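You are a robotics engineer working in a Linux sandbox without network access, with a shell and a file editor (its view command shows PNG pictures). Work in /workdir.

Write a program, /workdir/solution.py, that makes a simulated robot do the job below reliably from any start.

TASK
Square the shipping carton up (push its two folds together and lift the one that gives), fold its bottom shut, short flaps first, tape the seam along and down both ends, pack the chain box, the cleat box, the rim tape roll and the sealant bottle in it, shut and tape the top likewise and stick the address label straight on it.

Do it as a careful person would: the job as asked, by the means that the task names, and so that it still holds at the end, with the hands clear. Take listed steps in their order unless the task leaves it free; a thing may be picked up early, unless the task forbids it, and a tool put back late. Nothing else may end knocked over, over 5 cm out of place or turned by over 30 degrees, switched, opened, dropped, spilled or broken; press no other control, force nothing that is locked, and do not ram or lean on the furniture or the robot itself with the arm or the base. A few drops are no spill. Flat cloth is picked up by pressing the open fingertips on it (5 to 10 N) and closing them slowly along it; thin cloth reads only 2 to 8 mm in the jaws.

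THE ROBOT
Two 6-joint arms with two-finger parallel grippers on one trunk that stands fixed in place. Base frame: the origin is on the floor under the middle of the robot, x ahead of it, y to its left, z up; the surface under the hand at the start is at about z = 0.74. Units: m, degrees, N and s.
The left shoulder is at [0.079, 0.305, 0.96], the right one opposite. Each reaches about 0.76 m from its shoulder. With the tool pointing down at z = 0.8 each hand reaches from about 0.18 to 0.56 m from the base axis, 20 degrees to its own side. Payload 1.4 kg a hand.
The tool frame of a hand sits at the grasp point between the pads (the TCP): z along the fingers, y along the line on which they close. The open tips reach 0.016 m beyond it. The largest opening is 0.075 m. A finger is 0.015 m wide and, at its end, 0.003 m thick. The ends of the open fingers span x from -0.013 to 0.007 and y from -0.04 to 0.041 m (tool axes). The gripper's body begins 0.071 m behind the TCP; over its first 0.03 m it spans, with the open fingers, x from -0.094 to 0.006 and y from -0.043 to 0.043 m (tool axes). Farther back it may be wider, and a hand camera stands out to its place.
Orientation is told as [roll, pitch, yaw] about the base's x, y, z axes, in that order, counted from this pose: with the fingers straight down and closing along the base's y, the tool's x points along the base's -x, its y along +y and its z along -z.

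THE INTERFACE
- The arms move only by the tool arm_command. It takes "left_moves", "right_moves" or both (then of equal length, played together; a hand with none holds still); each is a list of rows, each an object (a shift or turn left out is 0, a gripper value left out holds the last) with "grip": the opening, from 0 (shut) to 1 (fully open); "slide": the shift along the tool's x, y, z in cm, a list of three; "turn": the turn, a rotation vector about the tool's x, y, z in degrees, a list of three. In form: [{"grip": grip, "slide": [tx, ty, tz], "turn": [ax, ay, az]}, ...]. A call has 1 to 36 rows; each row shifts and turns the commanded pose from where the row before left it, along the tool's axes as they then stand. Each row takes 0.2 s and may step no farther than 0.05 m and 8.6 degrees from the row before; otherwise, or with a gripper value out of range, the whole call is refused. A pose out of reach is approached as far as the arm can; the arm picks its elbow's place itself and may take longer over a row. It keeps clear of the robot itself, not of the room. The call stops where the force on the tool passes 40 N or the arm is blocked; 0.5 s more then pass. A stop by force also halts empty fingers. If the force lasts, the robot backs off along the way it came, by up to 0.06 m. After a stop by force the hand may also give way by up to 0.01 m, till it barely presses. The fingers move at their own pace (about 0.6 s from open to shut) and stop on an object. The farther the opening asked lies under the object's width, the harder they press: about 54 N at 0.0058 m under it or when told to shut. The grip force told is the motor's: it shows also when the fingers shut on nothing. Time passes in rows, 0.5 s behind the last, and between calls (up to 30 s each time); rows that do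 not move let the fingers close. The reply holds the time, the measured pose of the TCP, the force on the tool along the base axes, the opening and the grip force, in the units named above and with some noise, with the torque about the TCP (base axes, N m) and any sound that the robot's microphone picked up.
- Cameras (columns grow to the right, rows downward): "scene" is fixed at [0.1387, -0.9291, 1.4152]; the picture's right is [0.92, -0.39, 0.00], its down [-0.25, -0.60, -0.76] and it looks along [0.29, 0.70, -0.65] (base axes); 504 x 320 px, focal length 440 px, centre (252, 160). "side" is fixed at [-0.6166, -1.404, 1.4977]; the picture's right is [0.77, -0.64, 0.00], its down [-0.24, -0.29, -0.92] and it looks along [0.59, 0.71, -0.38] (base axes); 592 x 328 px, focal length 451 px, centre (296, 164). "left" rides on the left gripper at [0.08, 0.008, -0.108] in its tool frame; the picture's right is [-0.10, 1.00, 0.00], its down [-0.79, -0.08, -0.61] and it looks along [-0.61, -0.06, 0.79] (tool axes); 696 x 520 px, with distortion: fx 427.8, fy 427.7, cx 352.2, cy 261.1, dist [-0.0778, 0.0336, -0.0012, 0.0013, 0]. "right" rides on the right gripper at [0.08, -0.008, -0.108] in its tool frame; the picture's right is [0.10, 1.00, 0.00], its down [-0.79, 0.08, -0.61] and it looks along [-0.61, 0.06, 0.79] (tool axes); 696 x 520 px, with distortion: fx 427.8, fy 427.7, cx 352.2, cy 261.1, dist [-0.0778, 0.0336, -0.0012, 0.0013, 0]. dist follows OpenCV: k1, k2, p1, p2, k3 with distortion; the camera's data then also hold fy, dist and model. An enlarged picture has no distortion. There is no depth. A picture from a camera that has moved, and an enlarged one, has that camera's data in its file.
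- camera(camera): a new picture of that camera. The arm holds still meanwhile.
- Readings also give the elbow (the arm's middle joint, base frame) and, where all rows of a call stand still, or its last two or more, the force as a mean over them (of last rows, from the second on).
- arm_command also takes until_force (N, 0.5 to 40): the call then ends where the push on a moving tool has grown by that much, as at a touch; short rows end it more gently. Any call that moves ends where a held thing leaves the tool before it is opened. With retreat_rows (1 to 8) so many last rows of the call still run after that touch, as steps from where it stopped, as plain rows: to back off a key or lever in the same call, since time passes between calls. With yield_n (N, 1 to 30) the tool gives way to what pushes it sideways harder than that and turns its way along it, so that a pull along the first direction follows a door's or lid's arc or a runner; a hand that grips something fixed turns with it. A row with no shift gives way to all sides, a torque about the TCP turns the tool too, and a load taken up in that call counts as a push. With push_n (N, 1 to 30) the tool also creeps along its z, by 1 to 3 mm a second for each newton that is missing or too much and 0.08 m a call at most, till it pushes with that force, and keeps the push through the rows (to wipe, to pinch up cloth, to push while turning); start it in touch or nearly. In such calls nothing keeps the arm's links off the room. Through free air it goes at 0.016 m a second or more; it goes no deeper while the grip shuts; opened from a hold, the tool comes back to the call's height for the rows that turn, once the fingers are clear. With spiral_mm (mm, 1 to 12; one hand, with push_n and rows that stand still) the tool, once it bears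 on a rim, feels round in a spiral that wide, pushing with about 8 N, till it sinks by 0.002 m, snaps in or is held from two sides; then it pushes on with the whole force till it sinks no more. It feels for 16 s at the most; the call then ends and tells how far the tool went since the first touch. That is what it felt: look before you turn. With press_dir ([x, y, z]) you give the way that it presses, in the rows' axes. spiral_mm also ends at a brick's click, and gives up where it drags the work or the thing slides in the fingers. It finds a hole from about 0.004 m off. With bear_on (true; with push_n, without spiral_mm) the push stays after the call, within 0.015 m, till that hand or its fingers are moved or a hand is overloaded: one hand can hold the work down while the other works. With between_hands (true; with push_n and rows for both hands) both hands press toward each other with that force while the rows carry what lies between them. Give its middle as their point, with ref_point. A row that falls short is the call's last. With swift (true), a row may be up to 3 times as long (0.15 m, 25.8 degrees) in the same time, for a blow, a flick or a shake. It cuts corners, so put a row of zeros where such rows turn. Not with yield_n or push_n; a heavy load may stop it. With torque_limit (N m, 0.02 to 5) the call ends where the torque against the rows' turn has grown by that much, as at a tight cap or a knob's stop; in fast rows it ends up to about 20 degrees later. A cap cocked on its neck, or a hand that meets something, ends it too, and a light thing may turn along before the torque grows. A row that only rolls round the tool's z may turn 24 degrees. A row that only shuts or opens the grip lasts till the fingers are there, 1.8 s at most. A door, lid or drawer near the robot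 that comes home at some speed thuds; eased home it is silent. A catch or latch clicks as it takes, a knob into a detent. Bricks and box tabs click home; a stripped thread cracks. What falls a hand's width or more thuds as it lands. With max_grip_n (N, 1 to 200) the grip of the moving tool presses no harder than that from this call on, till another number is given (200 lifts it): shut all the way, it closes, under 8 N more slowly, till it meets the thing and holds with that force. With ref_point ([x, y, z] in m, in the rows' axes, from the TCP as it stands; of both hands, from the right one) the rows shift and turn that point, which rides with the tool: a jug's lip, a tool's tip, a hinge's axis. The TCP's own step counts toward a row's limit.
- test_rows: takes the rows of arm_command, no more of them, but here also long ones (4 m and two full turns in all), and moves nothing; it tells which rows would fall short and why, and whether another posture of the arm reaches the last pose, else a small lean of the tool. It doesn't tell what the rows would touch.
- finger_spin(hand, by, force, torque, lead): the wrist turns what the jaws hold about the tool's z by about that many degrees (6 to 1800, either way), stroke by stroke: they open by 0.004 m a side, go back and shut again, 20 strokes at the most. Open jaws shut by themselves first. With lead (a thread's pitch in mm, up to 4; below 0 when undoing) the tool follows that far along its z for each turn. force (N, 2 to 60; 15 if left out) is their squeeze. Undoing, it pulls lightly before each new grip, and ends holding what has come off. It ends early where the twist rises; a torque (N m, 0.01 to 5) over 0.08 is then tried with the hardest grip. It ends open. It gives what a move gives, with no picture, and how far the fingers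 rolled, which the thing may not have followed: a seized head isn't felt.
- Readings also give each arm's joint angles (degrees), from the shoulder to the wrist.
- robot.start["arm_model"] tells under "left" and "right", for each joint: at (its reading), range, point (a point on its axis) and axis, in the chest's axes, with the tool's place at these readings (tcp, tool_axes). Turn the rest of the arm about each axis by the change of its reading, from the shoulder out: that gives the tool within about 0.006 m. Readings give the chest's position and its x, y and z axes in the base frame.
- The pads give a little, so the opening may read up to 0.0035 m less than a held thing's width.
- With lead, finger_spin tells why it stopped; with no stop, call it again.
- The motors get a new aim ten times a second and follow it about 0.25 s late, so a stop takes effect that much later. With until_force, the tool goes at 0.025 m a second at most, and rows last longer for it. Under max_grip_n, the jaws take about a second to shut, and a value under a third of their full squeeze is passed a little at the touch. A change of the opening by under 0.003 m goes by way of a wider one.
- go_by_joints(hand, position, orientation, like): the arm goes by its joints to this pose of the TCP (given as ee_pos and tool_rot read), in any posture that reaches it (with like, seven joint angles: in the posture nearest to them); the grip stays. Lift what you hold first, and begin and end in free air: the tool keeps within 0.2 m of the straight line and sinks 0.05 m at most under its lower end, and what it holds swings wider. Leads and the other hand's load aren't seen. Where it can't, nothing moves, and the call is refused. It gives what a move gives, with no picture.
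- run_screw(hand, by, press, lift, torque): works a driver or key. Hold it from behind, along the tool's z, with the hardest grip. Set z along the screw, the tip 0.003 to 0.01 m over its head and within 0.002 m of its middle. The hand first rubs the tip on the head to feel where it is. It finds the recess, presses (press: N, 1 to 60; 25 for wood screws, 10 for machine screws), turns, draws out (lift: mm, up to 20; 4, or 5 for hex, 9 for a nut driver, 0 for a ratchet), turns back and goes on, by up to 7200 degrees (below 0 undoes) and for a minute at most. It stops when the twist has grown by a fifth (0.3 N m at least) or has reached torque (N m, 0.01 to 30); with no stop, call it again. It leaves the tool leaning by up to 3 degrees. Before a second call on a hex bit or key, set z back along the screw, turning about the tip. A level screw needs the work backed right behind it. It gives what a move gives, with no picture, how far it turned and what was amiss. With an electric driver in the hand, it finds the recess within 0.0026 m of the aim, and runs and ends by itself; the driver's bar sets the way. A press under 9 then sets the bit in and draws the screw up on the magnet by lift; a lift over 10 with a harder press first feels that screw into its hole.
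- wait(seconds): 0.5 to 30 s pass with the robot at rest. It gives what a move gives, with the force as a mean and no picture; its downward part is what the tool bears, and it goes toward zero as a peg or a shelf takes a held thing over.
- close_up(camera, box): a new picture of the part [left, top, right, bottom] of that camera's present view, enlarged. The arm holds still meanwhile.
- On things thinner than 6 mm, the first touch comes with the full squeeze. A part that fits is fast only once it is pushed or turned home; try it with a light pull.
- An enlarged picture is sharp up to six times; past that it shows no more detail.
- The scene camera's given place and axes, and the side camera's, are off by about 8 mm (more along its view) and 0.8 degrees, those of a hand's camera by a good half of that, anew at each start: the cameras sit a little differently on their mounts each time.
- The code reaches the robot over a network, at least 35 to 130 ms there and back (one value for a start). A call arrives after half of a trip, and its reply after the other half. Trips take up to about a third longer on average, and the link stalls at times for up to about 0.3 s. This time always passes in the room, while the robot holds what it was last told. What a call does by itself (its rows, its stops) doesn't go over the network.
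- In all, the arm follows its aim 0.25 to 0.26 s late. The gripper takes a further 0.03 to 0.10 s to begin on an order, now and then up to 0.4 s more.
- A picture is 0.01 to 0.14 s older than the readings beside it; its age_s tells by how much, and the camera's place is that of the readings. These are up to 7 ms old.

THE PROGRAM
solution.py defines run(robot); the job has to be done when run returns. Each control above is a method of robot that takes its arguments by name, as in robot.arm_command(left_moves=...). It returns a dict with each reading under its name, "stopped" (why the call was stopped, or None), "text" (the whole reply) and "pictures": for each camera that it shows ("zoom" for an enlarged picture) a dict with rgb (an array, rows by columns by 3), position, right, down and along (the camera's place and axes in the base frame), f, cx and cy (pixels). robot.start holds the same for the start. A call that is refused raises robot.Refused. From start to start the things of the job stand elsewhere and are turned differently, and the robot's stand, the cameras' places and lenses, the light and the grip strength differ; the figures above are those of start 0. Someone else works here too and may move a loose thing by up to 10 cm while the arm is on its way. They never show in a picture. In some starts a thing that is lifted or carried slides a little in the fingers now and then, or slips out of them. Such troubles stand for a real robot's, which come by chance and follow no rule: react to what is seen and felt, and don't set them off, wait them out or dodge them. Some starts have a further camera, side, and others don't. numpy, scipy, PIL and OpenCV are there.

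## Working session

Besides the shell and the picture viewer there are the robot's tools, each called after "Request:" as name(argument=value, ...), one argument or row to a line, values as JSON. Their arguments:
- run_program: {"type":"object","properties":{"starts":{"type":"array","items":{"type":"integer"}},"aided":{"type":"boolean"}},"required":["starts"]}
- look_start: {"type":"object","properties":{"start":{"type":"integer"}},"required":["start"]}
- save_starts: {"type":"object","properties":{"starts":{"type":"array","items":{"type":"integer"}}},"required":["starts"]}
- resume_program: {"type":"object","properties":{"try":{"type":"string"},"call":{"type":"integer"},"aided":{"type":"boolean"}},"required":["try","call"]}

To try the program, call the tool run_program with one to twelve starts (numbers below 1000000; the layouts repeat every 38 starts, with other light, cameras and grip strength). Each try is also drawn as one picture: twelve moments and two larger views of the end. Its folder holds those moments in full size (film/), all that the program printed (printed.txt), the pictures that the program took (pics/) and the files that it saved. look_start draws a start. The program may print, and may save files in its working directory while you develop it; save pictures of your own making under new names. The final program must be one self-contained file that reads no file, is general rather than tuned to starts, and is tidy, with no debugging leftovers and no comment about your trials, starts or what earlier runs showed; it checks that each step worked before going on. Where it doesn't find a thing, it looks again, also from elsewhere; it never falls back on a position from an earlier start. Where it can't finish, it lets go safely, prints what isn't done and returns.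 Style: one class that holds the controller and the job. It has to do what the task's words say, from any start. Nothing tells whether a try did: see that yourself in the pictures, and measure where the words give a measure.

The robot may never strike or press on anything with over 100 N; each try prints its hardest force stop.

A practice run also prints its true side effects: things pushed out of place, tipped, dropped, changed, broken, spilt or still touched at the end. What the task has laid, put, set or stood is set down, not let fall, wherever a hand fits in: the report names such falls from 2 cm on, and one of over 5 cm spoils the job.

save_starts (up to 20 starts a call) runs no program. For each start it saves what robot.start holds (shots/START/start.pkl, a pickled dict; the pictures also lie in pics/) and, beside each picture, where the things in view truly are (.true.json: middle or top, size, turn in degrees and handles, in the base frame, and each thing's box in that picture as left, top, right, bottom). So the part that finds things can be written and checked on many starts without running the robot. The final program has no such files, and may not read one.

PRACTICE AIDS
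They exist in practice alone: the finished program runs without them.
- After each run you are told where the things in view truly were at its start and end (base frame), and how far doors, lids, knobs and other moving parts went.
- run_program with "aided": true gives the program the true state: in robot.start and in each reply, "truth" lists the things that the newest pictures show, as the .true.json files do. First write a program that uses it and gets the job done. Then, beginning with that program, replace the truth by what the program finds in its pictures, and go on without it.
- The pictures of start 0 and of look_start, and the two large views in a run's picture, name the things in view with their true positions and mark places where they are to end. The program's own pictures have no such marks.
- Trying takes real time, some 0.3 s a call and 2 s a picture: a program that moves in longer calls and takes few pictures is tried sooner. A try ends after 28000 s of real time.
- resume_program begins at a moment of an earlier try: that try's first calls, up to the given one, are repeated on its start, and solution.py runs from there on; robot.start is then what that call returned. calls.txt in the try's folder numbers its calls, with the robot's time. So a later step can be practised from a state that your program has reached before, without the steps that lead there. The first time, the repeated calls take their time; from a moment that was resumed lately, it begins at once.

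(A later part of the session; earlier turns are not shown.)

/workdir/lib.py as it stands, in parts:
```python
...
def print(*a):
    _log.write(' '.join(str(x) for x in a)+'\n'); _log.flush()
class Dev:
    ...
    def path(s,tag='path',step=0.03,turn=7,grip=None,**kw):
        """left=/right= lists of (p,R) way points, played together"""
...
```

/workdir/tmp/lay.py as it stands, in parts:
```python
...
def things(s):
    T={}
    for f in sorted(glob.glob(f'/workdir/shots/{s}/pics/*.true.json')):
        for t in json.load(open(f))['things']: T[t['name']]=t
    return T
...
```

View /workdir/tmp/m.png

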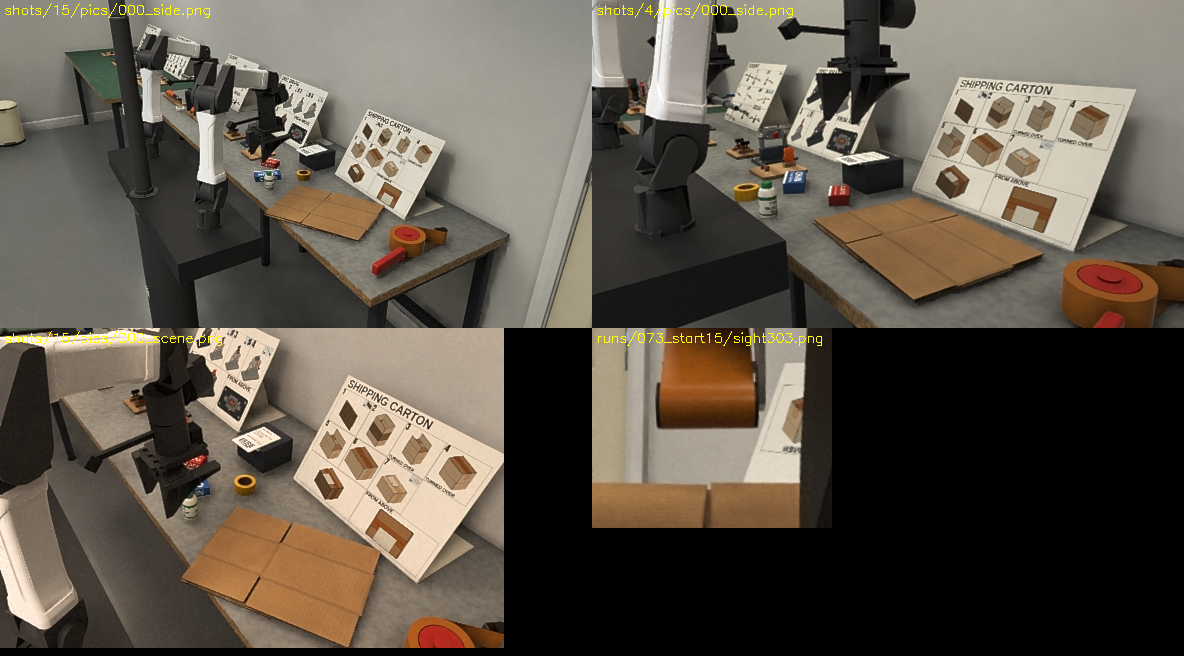

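```bash
cd /workdir; for s in 15 24 4; do echo "-- $s"; grep -n -B4 -A7 "held thing left" runs/070_start$s/trace.txt | grep -v "^--" | grep -A11 -m1 "take:" | cut -c1-170; done | head -50; grep -c . runs/070_start15/calls.txt; grep -h "held thing left" runs/0[67]*/calls.txt | cut -c1-200 | head -12; python3 - <<'E'
import sys; sys.path.insert(0,'/workdir/tmp')
from lay import things
print(things(15).keys())
E
```

```text
-- 15
-- 24
-- 4
342-   [603] take:664 |l [437 115 753] e[-1 -1 -1] a1 F[0 0 -1] w68
343-   !! TROUBLE ['pack:1479', 'set_aside:1444', 'take:670', 'go:545', 'move:520', 'act:528']
344-   [606] at |l [434 117 828] e[0 0 0] a0 F[0 0 0] |r [48 -580 981] e[0 0 0] a0 F[0 0 0] w75
345-        fB=90 lB=90 fT=1 lT=0 lW=87 ([460, -92, 795], -45.0, 90)
346:Trying to pack the chain box: the arms stopped: stopped in row 6 (left hand): the held thing left the tool; the commanded pose is now the measured one
347-   [607] let_go:1731 |l [438 115 828] e[3 -3 0] a1 F[0 0 0] |r [48 -580 981] e[0 0 0] a0 F[0 0 0] w75
348-   [608] back_off:1726 |l [435 116 863] e[1 -1 -5] a0 F[0 0 2]
349-   [609] back_off:1726 |l [436 117 915] e[1 0 -3] a0 F[0 0 1]
350-   resync left None
351-   resync right None
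352-   [619] found chain box 3v 0.89/81 u0.7 [435 117 754] 3  err [4 -3 0] 1.1
353-   [625] found carton 4v 0.80/445 u0.4 [403 -155 741] 135 [-2 2 0 -2 1 2] err [2 -1 -1] 0.0
341
dict_keys(['shipping carton', 'chain box', 'shipping carton inside', 'cleat box', 'rim tape roll', 'sealant bottle', 'address label', 'shipping carton left bottom flap', 'shipping carton front bottom flap', 'shipping carton left wall', 'pad pin', 'shipping carton left top flap', 'shipping carton back bottom flap', 'shipping carton front top flap', 'pin board', 'transport wedge'])
```

```bash
cd /workdir; for s in 15 24 4; do echo "-- $s"; grep -B8 -A9 -m1 "TROUBLE.*lay_strip.*travel" runs/070_start$s/trace.txt | grep -v "resync\|let_go\|back_off\|fB=" | sed 's/|l [^|]*//' | cut -c1-175; done; grep -h "held thing left" runs/0[67]*/log.txt | sed 's/; the comm.*//;s/the arms stopped: stopped in//' | sort | uniq -c | sort -rn | head -20
```

```text
-- 15
   [282] take:662 |r [478 -613 785] e[0 -2 2] a0 F[1 0 -1] w75
   [283] take:663 |r [477 -609 781] e[0 2 -3] a0 F[0 0 0] w75
   [284] take:663 |r [476 -610 782] e[-1 1 -2] a0 F[0 0 1] w75
   [285] take:663 |r [479 -611 784] e[1 0 0] a0 F[-1 0 1] w75
   [286] take:664 |r [491 -605 756] e[1 0 3] a0 F[0 0 0] w75
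   [288] take:670 |r [491 -604 819] e[1 1 -5] a0 F[-1 0 1] w22
   [291] hold_down:1541 
   [292] hold_down:1542 
   !! TROUBLE ['tape:1640', 'lay_strip:1584', 'travel:639', 'move:520', 'act:528']
   [294] at |r [580 -328 891] e[0 0 0] a0 F[0 0 0]
Trying to tape the bottom: the arms stopped: stopped in row 15 (right hand): the held thing left the tool; the commanded pose is now the measured one
-- 24
   [316] take:660 |r [354 -661 828] e[0 -1 3] a1 F[1 0 0] w75
   [317] glance tape gun 1v 1.00/95 u0.6 [449 -627 770] 10  err [0 1 1] 0.0
   [318] take:662 |r [370 -660 786] e[-2 -3 3] a0 F[1 0 -1] w75
   [319] take:663 |r [373 -658 782] e[0 0 -1] a0 F[1 0 -1] w75
   [320] take:664 |r [388 -652 753] e[1 2 0] a0 F[0 0 -1] w75
   [322] take:670 |r [390 -653 820] e[3 1 -3] a0 F[-1 0 1] w22
   [325] hold_down:1541 
   [326] hold_down:1542 
   !! TROUBLE ['tape:1640', 'lay_strip:1584', 'travel:639', 'move:520', 'act:528']
   [328] at |r [529 -317 894] e[0 0 0] a0 F[0 0 1]
Trying to tape the bottom: the arms stopped: stopped in row 27 (right hand): the held thing left the tool; the commanded pose is now the measured one
-- 4
   [966] take:662 |r [382 -731 785] e[-7 -2 2] a1 F[1 0 -2] w75
   [967] take:663 |r [391 -730 786] e[2 -1 3] a1 F[1 0 -2] w75
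   [968] take:663 |r [391 -728 783] e[2 0 -1] a1 F[1 0 -1] w75
   [969] take:663 |r [389 -728 783] e[0 1 -1] a0 F[1 0 -1] w75
   [970] take:664 |r [403 -726 756] e[0 0 2] a1 F[1 0 -2] w75
   [972] take:670 |r [401 -726 821] e[-2 0 -3] a1 F[0 0 0] w22
   [975] hold_down:1541 
   [976] hold_down:1542 
   !! TROUBLE ['tape:1640', 'lay_strip:1584', 'travel:639', 'move:520', 'act:528']
   [978] at |r [530 -357 847] e[0 0 0] a0 F[0 0 0]
Trying to tape the top: the arms stopped: stopped in row 20 (right hand): the held thing left the tool; the commanded pose is now the measured one
      4 Trying to square the carton up:  row 5 (right hand): the held thing left the tool
      3 Trying to square the carton up:  row 4 (right hand): the held thing left the tool
      2 Trying to square the carton up:  row 6 (right hand): the held thing left the tool
      2 Trying to make room:  row 4 (left hand): the held thing left the tool
      1 Trying to tape the top:  row 20 (right hand): the held thing left the tool
      1 Trying to tape the bottom:  row 7 (right hand): the held thing left the tool
      1 Trying to tape the bottom:  row 27 (right hand): the held thing left the tool
      1 Trying to tape the bottom:  row 15 (right hand): the held thing left the tool
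      1 Trying to square the carton up:  row 9 (right hand): the held thing left the tool
      1 Trying to square the carton up:  row 8 (right hand): the held thing left the tool
      1 Trying to square the carton up:  row 7 (right hand): the held thing left the tool
      1 Trying to square the carton up:  row 2 (right hand): the held thing left the tool
      1 Trying to square the carton up:  row 10 (right hand): the held thing left the tool
      1 Trying to pack the chain box:  row 6 (left hand): the held thing left the tool
      1 Trying to pack the chain box:  row 4 (left hand): the held thing left the tool
      1 Trying to pack the chain box:  row 1 (right hand): the held thing left the tool
      1 Trying to make room:  row 3 (left hand): the held thing left the tool
      1 Trying to make room:  row 16 (left hand): the held thing left the tool
      1    resync right stopped (right hand): the held thing left the tool
```

```bash
cd /workdir; grep -h "front 0" runs/070_*/log.txt | paste -sd' '; grep -h "found tape gun" runs/070_*/log.txt | awk '{print $8,$9,$11}' | tr -d '[]' | paste -sd';' | cut -c1-900; grep -A14 "^== 1" runs/070_start28/trace.txt | cut -c1-190 | head -40
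```

```text
   front 0.245    front 0.240    front 0.295    front 0.345    front 0.300    front 0.240    front 0.240    front 0.295    front 0.295    front 0.350    front 0.285    front 0.245
453 -673 11;447 -626 11;504 -573 11;503 -573 10;506 -563 16;505 -564 16;504 -563 18;504 -564 18;501 -563 18;551 -577 10;551 -579 10;632 -534 85;633 -535 85;633 -536 85;507 -580 10;506 -580 11;502 -566 23;451 -530 10;447 -529 10;452 -526 17;452 -527 16;447 -525 17;448 -623 10;449 -624 10;599 -516 102;598 -518 101;597 -518 102;504 -473 11;504 -632 10;559 -578 10;561 -579 10;557 -558 26;496 -574 10;497 -574 10;494 -568 17;495 -569 16;502 -570 18;500 -571 18;503 -567 19;503 -569 19;501 -563 18;500 -564 18;497 -562 17;448 -682 10;448 -682 9;452 -682 10;456 -686 9;461 -687 12;458 -688 12;467 -697 10;464 -698 10;603 -506 99;604 -506 98
== 1 make room [call 40, t 108, real 152, cpu 22]
   [45] found cleat box 3v 0.91/67 u0.7 [414 -97 753] 130  err [1 -1 0] -0.2
   take right cleat box [414, -97, 753] open 63 worth 6.0
   [50] take:660 |r [418 -98 804] e[4 -1 1] a0 F[0 0 -1] w63
   [51] glance cleat box 1v 0.04/82 u2.5 [414 -95 753] 130  err [25 -66 0] 1.7
   !! TROUBLE ['clear:1464', 'set_aside:1444', 'take:661', 'glance:1005']
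   [51] at |l [49 578 980] e[-1 -2 0] a0 F[0 0 0] w75 |r [418 -98 804] e[4 -1 1] a0 F[0 0 -1] w63
        bB=0 fB=0 lB=0 rB=-0 fT=0 lT=0 bW=178 lW=2 ([545, -236, 742], -89.0, 0)
Trying to make room: the cleat box is not where it was
   [52] let_go:1731 |l [50 578 979] e[1 0 -1] a0 F[0 0 0] w75 |r [421 -97 805] e[4 1 1] a0 F[0 0 -1] w63
   [53] back_off:1726 |r [417 -99 842] e[-1 -1 -1] a1 F[0 0 0] w63
   [54] back_off:1726 |r [418 -97 891] e[1 0 -2] a1 F[0 0 1] w63
   [61] found cleat box 3v 0.94/33 u1.0 [384 -34 753] 307  err [-4 -5 0] -0.6
   take left cleat box [384, -34, 753] open 63 worth 6.0
   [63] take:660 |l [386 -33 803] e[1 1 0] a0 F[0 0 0] w63
```

```bash
cd /workdir; grep -B12 -A16 -m1 "Trying.*40\|Trying.*force" runs/070_start28/trace.txt | sed 's/|l [^|]*//' | cut -c1-210; for s in 16 23; do grep -B10 -m1 "Trying.*not in the jaws" runs/070_start$s/trace.txt | sed 's/|l [^|]*//' | cut -c1-170; done
```

```text
   [105] put:691 |r [328 -321 838] e[-2 -1 0] a1 F[1 0 -1] w44
   [110] found sealant bottle 3v 0.97/147 u0.3 [335 -320 777] -30  err [2 2 0] 0.0
   [116] found rim tape roll 3v 0.97/40 u0.5 [568 -70 754] 0  err [-1 0 1] 0.0
   take right rim tape roll [568, -70, 754] open 74 worth 5.6
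   [120] take:660 |r [571 -70 809] e[2 1 6] a1 F[1 0 -1] w75
   [121] glance rim tape roll 1v 1.00/66 u0.4 [580 -64 754] 0  err [11 7 1] 0.0
   [122] take:662 |r [584 -61 783] e[4 3 9] a1 F[0 0 -2] w75
   [123] take:663 |r [562 -71 751] e[-18 -7 -23] a4 F[1 0 3] w75
   [124] take:664 |r [575 -66 745] e[-5 -2 -9] a2 F[0 0 0] w75
   !! TROUBLE ['clear:1464', 'set_aside:1444', 'take:670', 'go:545', 'move:520', 'act:528']
   [127] at |r [529 -87 756] e[0 0 0] a0 F[-3 -2 0] w55
        bB=0 fB=0 lB=0 fT=0 lT=0 bW=178 lW=2 ([545, -236, 742], -89.0, 0)
Trying to make room: the arms stopped: stopped in row 5 (right hand): the force on the tool passed its limit at 40 N (the readings are from after the stop); the commanded pose is now the measured one
   [128] let_go:1731 |r [562 -70 778] e[33 17 22] a9 F[-4 -2 -3] w55
   resync left None
   put right rim tape roll [580, -64, 754]
   !! LET_GO the right arm cannot reach far enough ['let_go:1736', 'put_back:695', 'put:681', 'travel:635']
Trying to make room: the right arm cannot reach far enough
   [131] let_go:1731 |r [592 -56 801] e[29 14 21] a9 F[-4 -2 -2] w55
   put right rim tape roll [580, -64, 754]
   !! LET_GO the right arm cannot reach far enough ['let_go:1736', 'put_back:695', 'put:681', 'travel:635']
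Trying to make room: the right arm cannot reach far enough
   [132] let_go:1731 |r [613 -44 825] e[22 11 24] a8 F[-4 -2 -2] w55
   put right rim tape roll [580, -64, 754]
   !! LET_GO the right arm cannot reach far enough ['let_go:1736', 'put_back:695', 'put:681', 'travel:635']
Trying to make room: the right arm cannot reach far enough
   [133] let_go:1731 |r [633 -38 852] e[20 7 27] a8 F[-4 -2 -2] w55
   [134] back_off:1726 |r [624 -40 902] e[11 4 27] a8 F[-5 -2 -3] w55
   put right rim tape roll [580, -64, 754]
   [606] found sealant bottle 3v 0.85/66 u0.6 [354 120 777] 0  err [3 2 0] 0.0
   take right sealant bottle [353, 122, 801] open 38 worth 6.0
   [610] take:660 |r [349 121 852] e[-4 -1 1] a1 F[0 -1 0] w38
   [611] glance sealant bottle 1v 0.94/34 u0.5 [353 122 777] 0  err [3 3 0] 0.0
   [612] take:662 |r [350 124 824] e[-3 1 2] a1 F[0 0 0] w38
   [613] take:663 |r [354 123 821] e[1 0 -1] a1 F[0 0 0] w38
   [614] take:664 |r [352 124 801] e[0 1 1] a0 F[0 0 0] w38
   !! TROUBLE ['pack:1482', 'take:667']
   [615] at |r [351 126 800] e[-1 2 0] a0 F[0 -1 0] w32
        fB=90 lB=90 fT=1 lT=0 lW=88 ([459, -101, 795], -47.0, 90)
Trying to pack the sealant bottle: the sealant bottle is not in the jaws as it should be
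   [655] take:660 |r [336 45 856] e[1 6 5] a1 F[1 0 -2] w38
   [656] glance sealant bottle 1v 0.82/34 u0.5 [335 43 777] 15  err [2 3 0] 0.0
   [657] take:662 |r [338 48 827] e[2 6 5] a1 F[1 0 -2] w38
   [658] take:663 |r [333 41 819] e[-3 -1 -2] a1 F[1 0 -2] w38
   [659] take:663 |r [337 42 820] e[1 0 -2] a1 F[0 0 -1] w38
   [660] take:663 |r [336 41 820] e[0 -1 -2] a1 F[0 0 0] w38
   [661] take:664 |r [336 42 805] e[1 1 4] a1 F[1 0 -2] w38
   !! TROUBLE ['pack:1482', 'take:667']
   [662] at |r [336 42 804] e[1 0 3] a1 F[1 0 -2] w29
        bB=90 fB=90 lB=90 bT=1 fT=1 lT=0 bW=92 lW=88 ([469, -100, 795], -46.0, 90)
Trying to pack the sealant bottle: the sealant bottle is not in the jaws as it should be
```

```bash
cd /workdir; sed -n '/^def forward/,/^def hand_balls/p;/^def bottle_shape/,/^def finger_shape/p' job.py; for s in 4 37; do grep -A14 "take right sealant" runs/070_start$s/trace.txt | grep "take:6[67]" | tail -2| sed 's/|l [^|]*//' | cut -c1-120; done; sed -n '121,128p' runs/070_start28/calls.txt | cut -c1-250
```

```text
def forward(hand, q):
    """Joint points, joint axes, TCP and tool axes for six joint angles."""
    side = SIDE[hand]
    out = heading(-side * q[0])
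    across = np.array([-out[1], out[0], 0])
    upper, fore, wrist = (out * sin(a) + Z * cos(a) for a in (q[1], q[1] + q[2] - CRANK, q[1] + q[2] + q[3]))
    base = np.array([0.06, 0.3 * side, 0.96])
    shoulder = base + 0.02 * out
    elbow = shoulder + UPPER * upper
    pitch = elbow + FORE * fore
    yaw = pitch + WRIST * wrist
    axis = cross(across, wrist)
    z = wrist * sin(q[4]) - side * across * cos(q[4])
    x = axis * cos(q[5]) - side * cross(z, axis) * sin(q[5])
    return (np.array([base, shoulder, elbow, pitch, yaw, yaw]),
            np.array([-side * Z, across, across, across, -side * axis, -side * z]),
            yaw + PALM * z + ASIDE * x, np.array([x, cross(z, x), z]).T)


def inverse(hand, tcp, axes):
    """Joint angles for a pose of the TCP, and how many degrees they keep from their limits."""
    side = SIDE[hand]
    x, z = axes[:, 0], axes[:, 2]
    yaw = tcp - ASIDE * x - PALM * z - [0.06, 0.3 * side, 0.96]
    out = unit([yaw[0], yaw[1], 0])
    across = np.array([-out[1], out[0], 0])
    wrist = unit(z - across * (z @ across))
    pitch = yaw - WRIST * wrist
    ahead, up = pitch @ out - 0.02, pitch[2]
    span = math.hypot(ahead, up)
    bend = math.degrees(math.acos(min(max((span ** 2 - UPPER ** 2 - FORE ** 2) / (2 * UPPER * FORE), -1), 1)))
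    lean = azimuth([up, ahead]) - azimuth([UPPER + FORE * cos(bend), FORE * sin(bend)])
    axis = cross(across, wrist)
    q = np.array([-side * azimuth(out), lean, bend + CRANK, wrap(azimuth([wrist[2], wrist @ out]) - lean - bend - CRANK),
                  90 + side * azimuth([z @ wrist, z @ across]), -side * azimuth([axis @ x, cross(axis, x) @ z])])
    return q, min(*(q - LOW), *(HIGH - q), bend - 15 - 1000 * max(span - UPPER - FORE, 0))


def hand_balls(opening):
def bottle_shape():
    return ([drum(0.01, (0.025, 0.037)), drum(0.018, (0.003, 0.01)), drum(0.018, (-0.03, -0.026))],
            [drum(0.018, (-0.037, -0.03)), drum(0.018, (-0.026, 0.003)), np.vstack([drum(0.018, (0.01, 0.015)), drum(0.01, [0.025])])])


def finger_shape(opening):
   [778] take:664 |r [279 186 800] e[1 1 -1] a0 F[0 0 0] w38
   [780] take:670 |r [280 185 867] e[1 0 -3] a0 F[0 0 0] w20
   [777] take:664 |r [322 148 803] e[1 0 3] a1 F[0 -1 1] w38
   [779] take:670 |r [323 151 869] e[2 2 -2] a0 F[0 0 0] w20
121 287.1 s camera
122 288.4 s arm_command
123 289.2 s arm_command
124 290.5 s arm_command
125 292.5 s arm_command
126 294.4 s arm_command
127 296.0 s wait
128 297.4 s arm_command
```

```bash
cd /workdir; sed -n '/    def at_fold/,/    def ready/p' job.py; grep -B8 -m1 "Trying.*cannot reach" runs/070_start29/log.txt | cut -c1-200
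```

```text
    def at_fold(hand, flat, lean, angle=2, back=0., up=0., forked=False):
        """Pose of a hand's leading fingertip at its fold; or on the upper wall, where the fold lies between the open jaws."""
        along = heading(flat[3])
        if hand == 'left':
            at = Z * 0.003 - along * LONG
        else:
            at = Z * (0.004 + GABLE * sin(angle)) + along * (LONG + GABLE * cos(angle))
            lean = lean[0], np.interp(angle, (25, 80), (lean[1], -24))
        axes = tool(flat[3] + 90, *lean, 180 + 20 * SIDE[hand])
        if forked:
            ahead, above = -axes[:, 1] @ along, axes[2, 1]
            slope = max(angle, azimuth([above, ahead]))
            at = at + Z * BOARD - along * FORK * (ahead + above * cos(slope) / sin(slope))
        return np.r_[flat[:2], TABLE] + at - along * back * SIDE[hand] + Z * up, axes

    def face_fold(self, hand, flat, lean, forked=False):
        """Makes the leading corner the working point, and gives the jaws' opening. At the flat carton, the right hand's
        other finger is a prop on the table that holds this corner at the height of the upper layer."""
        opening = 0 if hand == 'left' else FORK if forked else UPPER_LAYER / self.at_fold(hand, flat, lean)[1][2, 1] - 0.006
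        self.work_with(hand, CORNER * [1, -SIDE[hand], 1] + Y * opening / 2)
        return opening

    def fold_leans(self, flat, boxes):
        """How well the hands can push at the folds, and how they lean for it."""
        def worth(hand, lean):
            body = hand_balls(self.face_fold(hand, flat, lean))
            poses = [self.at_fold(hand, flat, lean, angle, 0.008, 0.002 * (hand == 'right'))
                     for angle in ((2,) if hand == 'left' else (flat[6], 80, 145))]
            trail = np.degrees(self.levers(hand, self.solve(hand, *poses[0])[0])[0] @ heading(flat[3]) * 18 / STIFFNESS)
            return (min(self.fit(hand, poses, body, boxes), 8) - 2 * max(np.abs(trail).max() - TRAIL + 1, 0)
                    - abs(lean[0] - 15) / 25 - abs(abs(lean[1]) - 38) / 15)

        best = {}
        for hand, sideways in (('left', (26, 32, 38)), ('right', range(-50, -20, 5))):
            best[hand] = max((worth(hand, lean), lean) for lean in itertools.product(range(0, 46, 5), sideways))
            self.work_with(hand, TIP)
        return min(value for value, _ in best.values()), {hand: lean for hand, (_, lean) in best.items()}

    def best_shift(self, flat):
        """How far the flat carton is to be slid to the right so that the hands and the opening walls have room."""
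        boxes, best = self.obstacles('flat carton', *GOODS), (-np.inf, 0)
        wall = block(np.linspace(0.03, GABLE, 9), np.linspace(-0.125, 0.125, 13), [0])
        swept = np.vstack([wall @ [unit(Z - X), Y, Z] - X * LONG, wall + X * LONG + Z * 0.01]) @ axes_of(flat).T
        for by in (0, -0.03, 0.03, -0.06, 0.06, -0.09, 0.09):
            shifted = flat + np.r_[heading(flat[3]) * by, np.zeros(4)]
            room = 1000 * box_gaps(np.insert(shifted[:3] + swept, 3, 0, axis=1), boxes).min()
            if min(room, 4) - 30 * abs(by) > best[0]:
                best = max(best, (min(room, 4, self.fold_leans(shifted, boxes)[0]) - 30 * abs(by), by))
        return best[1]

    def nudge(self, flat, by):
        """Slides the flat carton to the right, or to the left, with one fingertip."""
        def way(aside, sideways, lean):
            start = flat[:3] + axes_of(flat) @ [-LONG - 0.003 if by > 0 else LONG + GABLE + 0.003, aside, 0.003]
            return [(start + along * shift + Z * up, tool(flat[3] + 90, lean, -sideways * SIDE[hand], 180))
                    for shift, up in ((-ahead, 0.03), (-ahead, 0), (by, 0), (by - ahead, 0.03))]

        hand, along, ahead, boxes = HANDS[by < 0], heading(flat[3]), math.copysign(0.006, by), self.obstacles('flat carton')
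        self.rest(HANDS[hand == 'left'])
        self.work_with(hand, CORNER * [1, 0, 1])
        poses = max(itertools.starmap(way, itertools.product((0, -0.02, -0.04), (0, 10, 20), (15, 5, 25, 35, 45))),
                    key=lambda poses: min(self.fit(hand, poses, hand_balls(0), boxes), 5))
        self.travel(hand, *poses[0], grip=0)
        self.go(hand, *poses[1], step=0.008)
        self.settle(hand)
        self.move({hand: [(*pose, self.goal[hand][2]) for pose in poses[2:]]}, step=0.008)
        self.work_with(hand, TIP)
        self.things['flat carton'] = flat + np.r_[along * by, np.zeros(4)]

    def open_up(self, flat):
        """Pushes the folds together till the right one rises, and leads it on so far that the walls spring back square.
        A fold that has risen before is caught between the fingertips."""
        def tip(hand, angle=2, force=NONE, back=0., up=0.):
            return *self.at_fold(hand, flat, leans[hand], angle, back + backs[hand], up + ups[hand], forked and hand == 'right'), force

        def push(angle, share=1., step=0.008, down=0.):
            way = unit(along * (2 * LONG + GABLE * cos(angle)) + Z * GABLE * sin(angle))
            force = share * (blend(PUSHES, angle)[0] + min(self.failures, 2) * (angle < 20))
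            self.move({'left': [tip('left', angle, along * force * (way @ along) - Z * (3 + force / 5))],
                       'right': [tip('right', angle, -Z * down - way * force)]}, step=step)
            return np.linalg.norm(self.pose('right')[0] - self.pose('left')[0])

        def rise(hand):
            return self.pose(hand)[0][2] - self.goal[hand][0][2]

        along, first, forked = heading(flat[3]), min(flat[6], 85), flat[6] > 7
        leans, backs, ups = self.fold_leans(flat, self.obstacles('flat carton'))[1], dict.fromkeys(HANDS, 0.), dict.fromkeys(HANDS, 0.)
        self.rest('right')
        for hand in HANDS:
            opening = self.face_fold(hand, flat, leans[hand], forked) + (hand == 'right') * (0, 0, 0.002, -0.002)[self.failures % 4]
            self.travel(hand, *tip(hand, first, NONE, 0.01, 0.03)[:2], grip=opening / SPAN)
        self.check_unmoved('flat carton')
        self.move({'left': [tip('left', 2, NONE, 0.002, 0.008), tip('left', 2, -Z * 3, 0.002)]}, step=0.005)
        if rise('left') > 0.008:
            raise Trouble('the left hand does not get down to its fold')
        ups['left'] = rise('left')
        if not forked:
            self.move({'right': [tip('right', 2, NONE, 0.007, 0.008), tip('right', 2, -Z * 2.5, 0.007)]}, step=0.004)
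            ups['right'], backs['right'] = rise('right'), -0.004
            for share, down in ((0, 1.5), (0.1, 1.5), (0.3, 1.5), (0.6, 0), (1, 0)):
                shut = push(2, share, 0.002, down)
                for hand in HANDS:
                    backs[hand] -= 0.001 + np.clip((self.pose(hand)[0] - self.goal[hand][0]) @ along * SIDE[hand], -0.01, 0.01)
                if shut < 0.34:
                    raise Trouble('a fingertip has slipped over its fold')
            if not 0.015 < shut - [push(angle) for angle in (8, 16, 25, 36, 48)][-1] < 0.055:
                push(25, 0.5)
                push(2, 0.4)
                raise Trouble('the carton does not open')
            first = 48
        else:
            self.go('right', *tip('right', first, NONE, 0.01, -0.005), step=0.008)
            ups['right'] = -0.004
            for share in (0.3, 0.6):
                push(first, share, 0.003)
            ups['right'] = 0
        for angle in (angle for angle in PUSHES if angle > first + 4):
            push(angle)
        self.things['flat carton'] = np.r_[flat[:6], 87]
        angle += np.clip(np.degrees((self.goal['right'][0] - self.pose('right')[0]) @ along / GABLE), -5, 12)
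        ups['right'] += np.clip(self.pose('right')[0][2] - tip('right', angle)[0][2], -0.005, 0.005)
        self.move({'left': [tip('left', 2, -Z * 2)], 'right': [tip('right', angle + 2, -along * 1.5 - Z * 9)]}, step=0.008)
        self.move({'left': [tip('left', 2, NONE, 0.002, 0.003), tip('left', 2, NONE, 0.012, 0.03), tip('left', 2, NONE, 0.04, 0.11)]}, step=0.015)
        self.rest('left')
        self.move({'right': [tip('right', angle, -along - Z * force) for angle, force in ((112, 7), (122, 5), (135, 4))]}, step=0.006)
        for angle in (143, 150, 157):
            self.go('right', *tip('right', angle, -along - Z * 3), step=0.006)
            if rise('right') > 0.006:
                break
        self.call('wait', seconds=4)
        self.move({'right': [tip('right', 130, -Z * 1.2), tip('right', 100, -Z * 0.8), tip('right', 92, NONE, 0, 0.04)]}, step=0.006)
        self.work_with('right', TIP)

    def square(self):
        for _ in range(6):
            known = self.things['flat carton']
            flat = self.look_for('flat carton', [np.r_[known[:6], angle] for angle in sorted((2, 12, 25, 45, 65, 87), key=lambda a: abs(a - known[6]))], 30)
            if flat[6] > 81:
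                break
            by = self.clear()
            if by:
                self.nudge(flat, by)
            else:
                self.open_up(flat)
        else:
            raise Trouble('the carton does not stay square')
        del self.things['flat carton']
        self.things['carton'] = np.r_[flat[:3] + axes_of(flat) @ [SHORT * cos(flat[6]), WALL / 2 + FLAP, SHORT + BOARD / 2],
                                      flat[3] + 180, 0, -90, FLAP, 90 - flat[6], np.zeros(5)]
        self.former = self.things['carton'].copy()

    def stand_up(self, lying):
        """Pinches the upper flap of the lying carton and stands the carton on the spot."""
        def way(side, first):
            poses = []
            for a, b, lift, tilt, pitch in STANDING_UP:
                along = heading(bearing + (SEAM - 90 - bearing) * b)
                axes = frame(along * cos(max(pitch, first)) - Z * sin(max(pitch, first)), cross(along, Z) * side)
                at = (start + (end - start) * a + along * (width * sin(tilt) - length * cos(tilt))
                      + Z * (lift + length * sin(tilt) + width * cos(tilt)))
                poses.append((at - (axes[:, 2] if tilt else along) * 0.048, axes))
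            return [(poses[0][0] - poses[0][1][:, 2] * 0.06, poses[0][1]), *poses]

        if abs(lying[7]) > 20:
            raise Trouble('the carton is not square')
        width, length, bearing = 2 * SHORT, lying[6] + WALL, wrap(lying[3] - 90)
        start, end = np.r_[lying[:2], TABLE + 0.001] - heading(lying[3]) * SHORT * sin(lying[7]), SPOT - heading(SEAM - 90) * SHORT
        self.rest('left')
        self.work_with('right', NONE)
        poses = max((way(side, first) for first in (30, 35, 40, 45) for side in (1, -1)), key=lambda w: min(self.margin('right', w), 8))
        self.travel('right', *poses[0], grip=0.8)
        self.check_unmoved('carton')
        self.go('right', *poses[1], step=0.012)
        self.grip('right', 0)
        self.things['carton'] = np.r_[SPOT, SEAM, 0, 0, lying[6:]]
        self.move({'right': poses[2:]}, step=0.015, swing=4)
        self.grip('right', 0.45)
        self.shift('right', -self.goal['right'][1][:, 2] * 0.055)
        self.work_with('right', TIP)

    def pinch_ends(self, stages):
        """Leads two fingertips on the carton's ends through stages (see pinch)."""
        def pinch(hand, middle, seam, across, height, force, away=0.):
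            out = heading(seam) * SIDE[hand]
            return (np.r_[middle[:2], TABLE + height] + heading(seam - 90) * across + out * (LONG + 0.004 + away),
                    tool(seam, *PIVOT_LEANS[hand]), -out * force)

        self.rest('right')
        for hand in HANDS:
            self.travel(hand, *pinch(hand, *stages[0], 0.025)[:2], grip=0)
        self.check_unmoved('carton')
        self.move({hand: [pinch(hand, *stage) for stage in stages] for hand in HANDS}, step=0.007)

    def lay_down(self):
        """Takes the carton between two fingertips, off its middle, so that it swings onto its side as it is lifted."""
        top, seam = self.carton
        self.pinch_ends([(top, seam, *stage) for stage in LAYING_DOWN])
        self.things['carton'] = np.r_[(top + heading(seam - 90) * 0.093)[:2], TABLE + SHORT + BOARD / 2, seam, 0, -90, np.zeros(7)]

    def centre(self):
        """Takes the standing carton between two fingertips and sets it on its spot."""
        (top, seam), height = self.carton, self.things['carton'][6] + 0.075
        self.pinch_ends([*((top, seam, 0, height + up, force) for up, force in ((0, 0), (0, 6), (0.015, 6))),
                         *((SPOT, SEAM, 0, height + up, *rest) for up, *rest in ((0.015, 6), (0, 6), (0, 0), (0.01, 0, 0.03)))])
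        self.things['carton'] = np.r_[SPOT, SEAM, self.things['carton'][4:]]

    def hinge(self, hand, long):
        """Middle of the hinge of this hand's long or short flap, and the way outwards there."""
        top, seam = self.carton
        out = heading(seam - 90 * long) * SIDE[hand]
        return top - Z * 0.004 * (not long) + out * (SHORT if long else LONG), out

    def on_flap(self, hand, long, angle, force=0., away=0., radius=0.057):
        """Pose and force of a fingertip on the outside of this hand's long or short flap."""
        seam = self.carton[1]
        hinge, out = self.hinge(hand, long)
        along, normal = Z * cos(angle) - out * sin(angle), out * cos(angle) + Z * sin(angle)
        aside = heading(seam - 90) * 0.005 * (not long)
        axes = tool(seam, *blend((LONG_LEANS if long else SHORT_LEANS)[hand], angle))
        return hinge + aside + along * radius + normal * (BOARD / 2 + proud(axes, normal) + away), axes, -normal * force

    def fold(self, long, hands, last):
        """Folds flaps step by step, pushing as hard as they need. A hand without a flap backs the wall across from it."""
        flaps, backers = [9 + FLAPS.index((hand, long)) for hand in hands], set(HANDS) - set(hands)
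        first, extra = min(self.things['carton'][flaps]), dict.fromkeys(hands, 0)
        self.rest('right')
        for hand in HANDS:
            angle, radius = (0, -0.012) if hand in backers else (first, 0.057)
            self.travel(hand, *self.on_flap(hand, long, angle, 0, 0.017, radius)[:2], grip=0)
        self.check_unmoved('carton')
        for angle in (first, *(angle for angle in (0, 10, 20, 29, *np.linspace(40, last, last // 14)) if angle > first + 5)):
            usual = (6.5 if long else 4.7) * min((angle - first) / 22, 1)
            for _ in range(6):
                ways = {hand: [self.on_flap(hand, long, angle, usual + extra[hand])] for hand in hands}
                for backer in backers:
                    out = self.hinge(backer, long)[1]
                    ways[backer] = [self.on_flap(backer, long, 0, max(ways[hands[0]][0][2] @ out, 0), radius=-0.012)]
                self.move(ways, step=0.008)
                lags = []
                for hand in hands:
                    lag, missing = self.lag(hand, self.on_flap(hand, long, angle, 1)[2])
                    extra[hand] = np.clip(extra[hand] + missing, -min(usual, 2), 7 * (angle > first))
                    lags.append(lag)
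                if max(lags) < 0.005 + 0.005 * (angle > (75 if long else 125)) or angle == first:
                    break
            else:
                if angle > last - 15:
                    break
                if long and angle < 30:
                    self.things['carton'][9:11] = 75
                raise Trouble('a flap does not give')
            self.things['carton'][flaps] = max(first, 0.55 * angle)
        self.call('wait', seconds=9)
        rest = self.things['carton'][flaps] = 0.6 * last
        self.move({hand: [*(self.on_flap(hand, long, rest + (last - rest) * a, usual * a) for a in (0.75, 0.5, 0.25, 0)),
                          self.on_flap(hand, long, rest - 8, away=0.01)] for hand in hands}, step=0.012)
        for backer in backers:
            self.go(backer, *self.on_flap(backer, long, 0, away=0.025, radius=0)[:2])

    def ready(self, folded=0):
        bB=90 fB=89 lB=94 rB=93 lT=-0 bW=92 lW=88 rW=88 ([324, -202, 866], -47.0, 86)
Trying to tape the bottom: the tape gun is caught
   put right tape gun [499, -604, 753]
   [334] found tape gun 3v 0.94/193 u0.6 [557 -558 771] 26  err [-1 0 2] -0.8
   [341] found carton 4v 0.81/526 u0.3 [445 -140 740] 150 [3 1 92 92 49 53] err [1 2 -1] 0.6
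   !! TROUBLE ['tape:1639', 'ready:1365', 'centre:1300', 'pinch_ends:1287', 'travel:635']
   [344] at |l [330 -72 888] e[1 1 -2] a0 F[-1 1 1] |r [52 -581 982] e[2 -1 2] a0 F[0 0 -1] w75
        bB=49 fB=53 lB=93 rB=93 bT=2 fT=1 lT=0 bW=93 lW=87 ([399, -204, 869], -31.0, 90)
Trying to tape the bottom: the right arm cannot reach far enough
```

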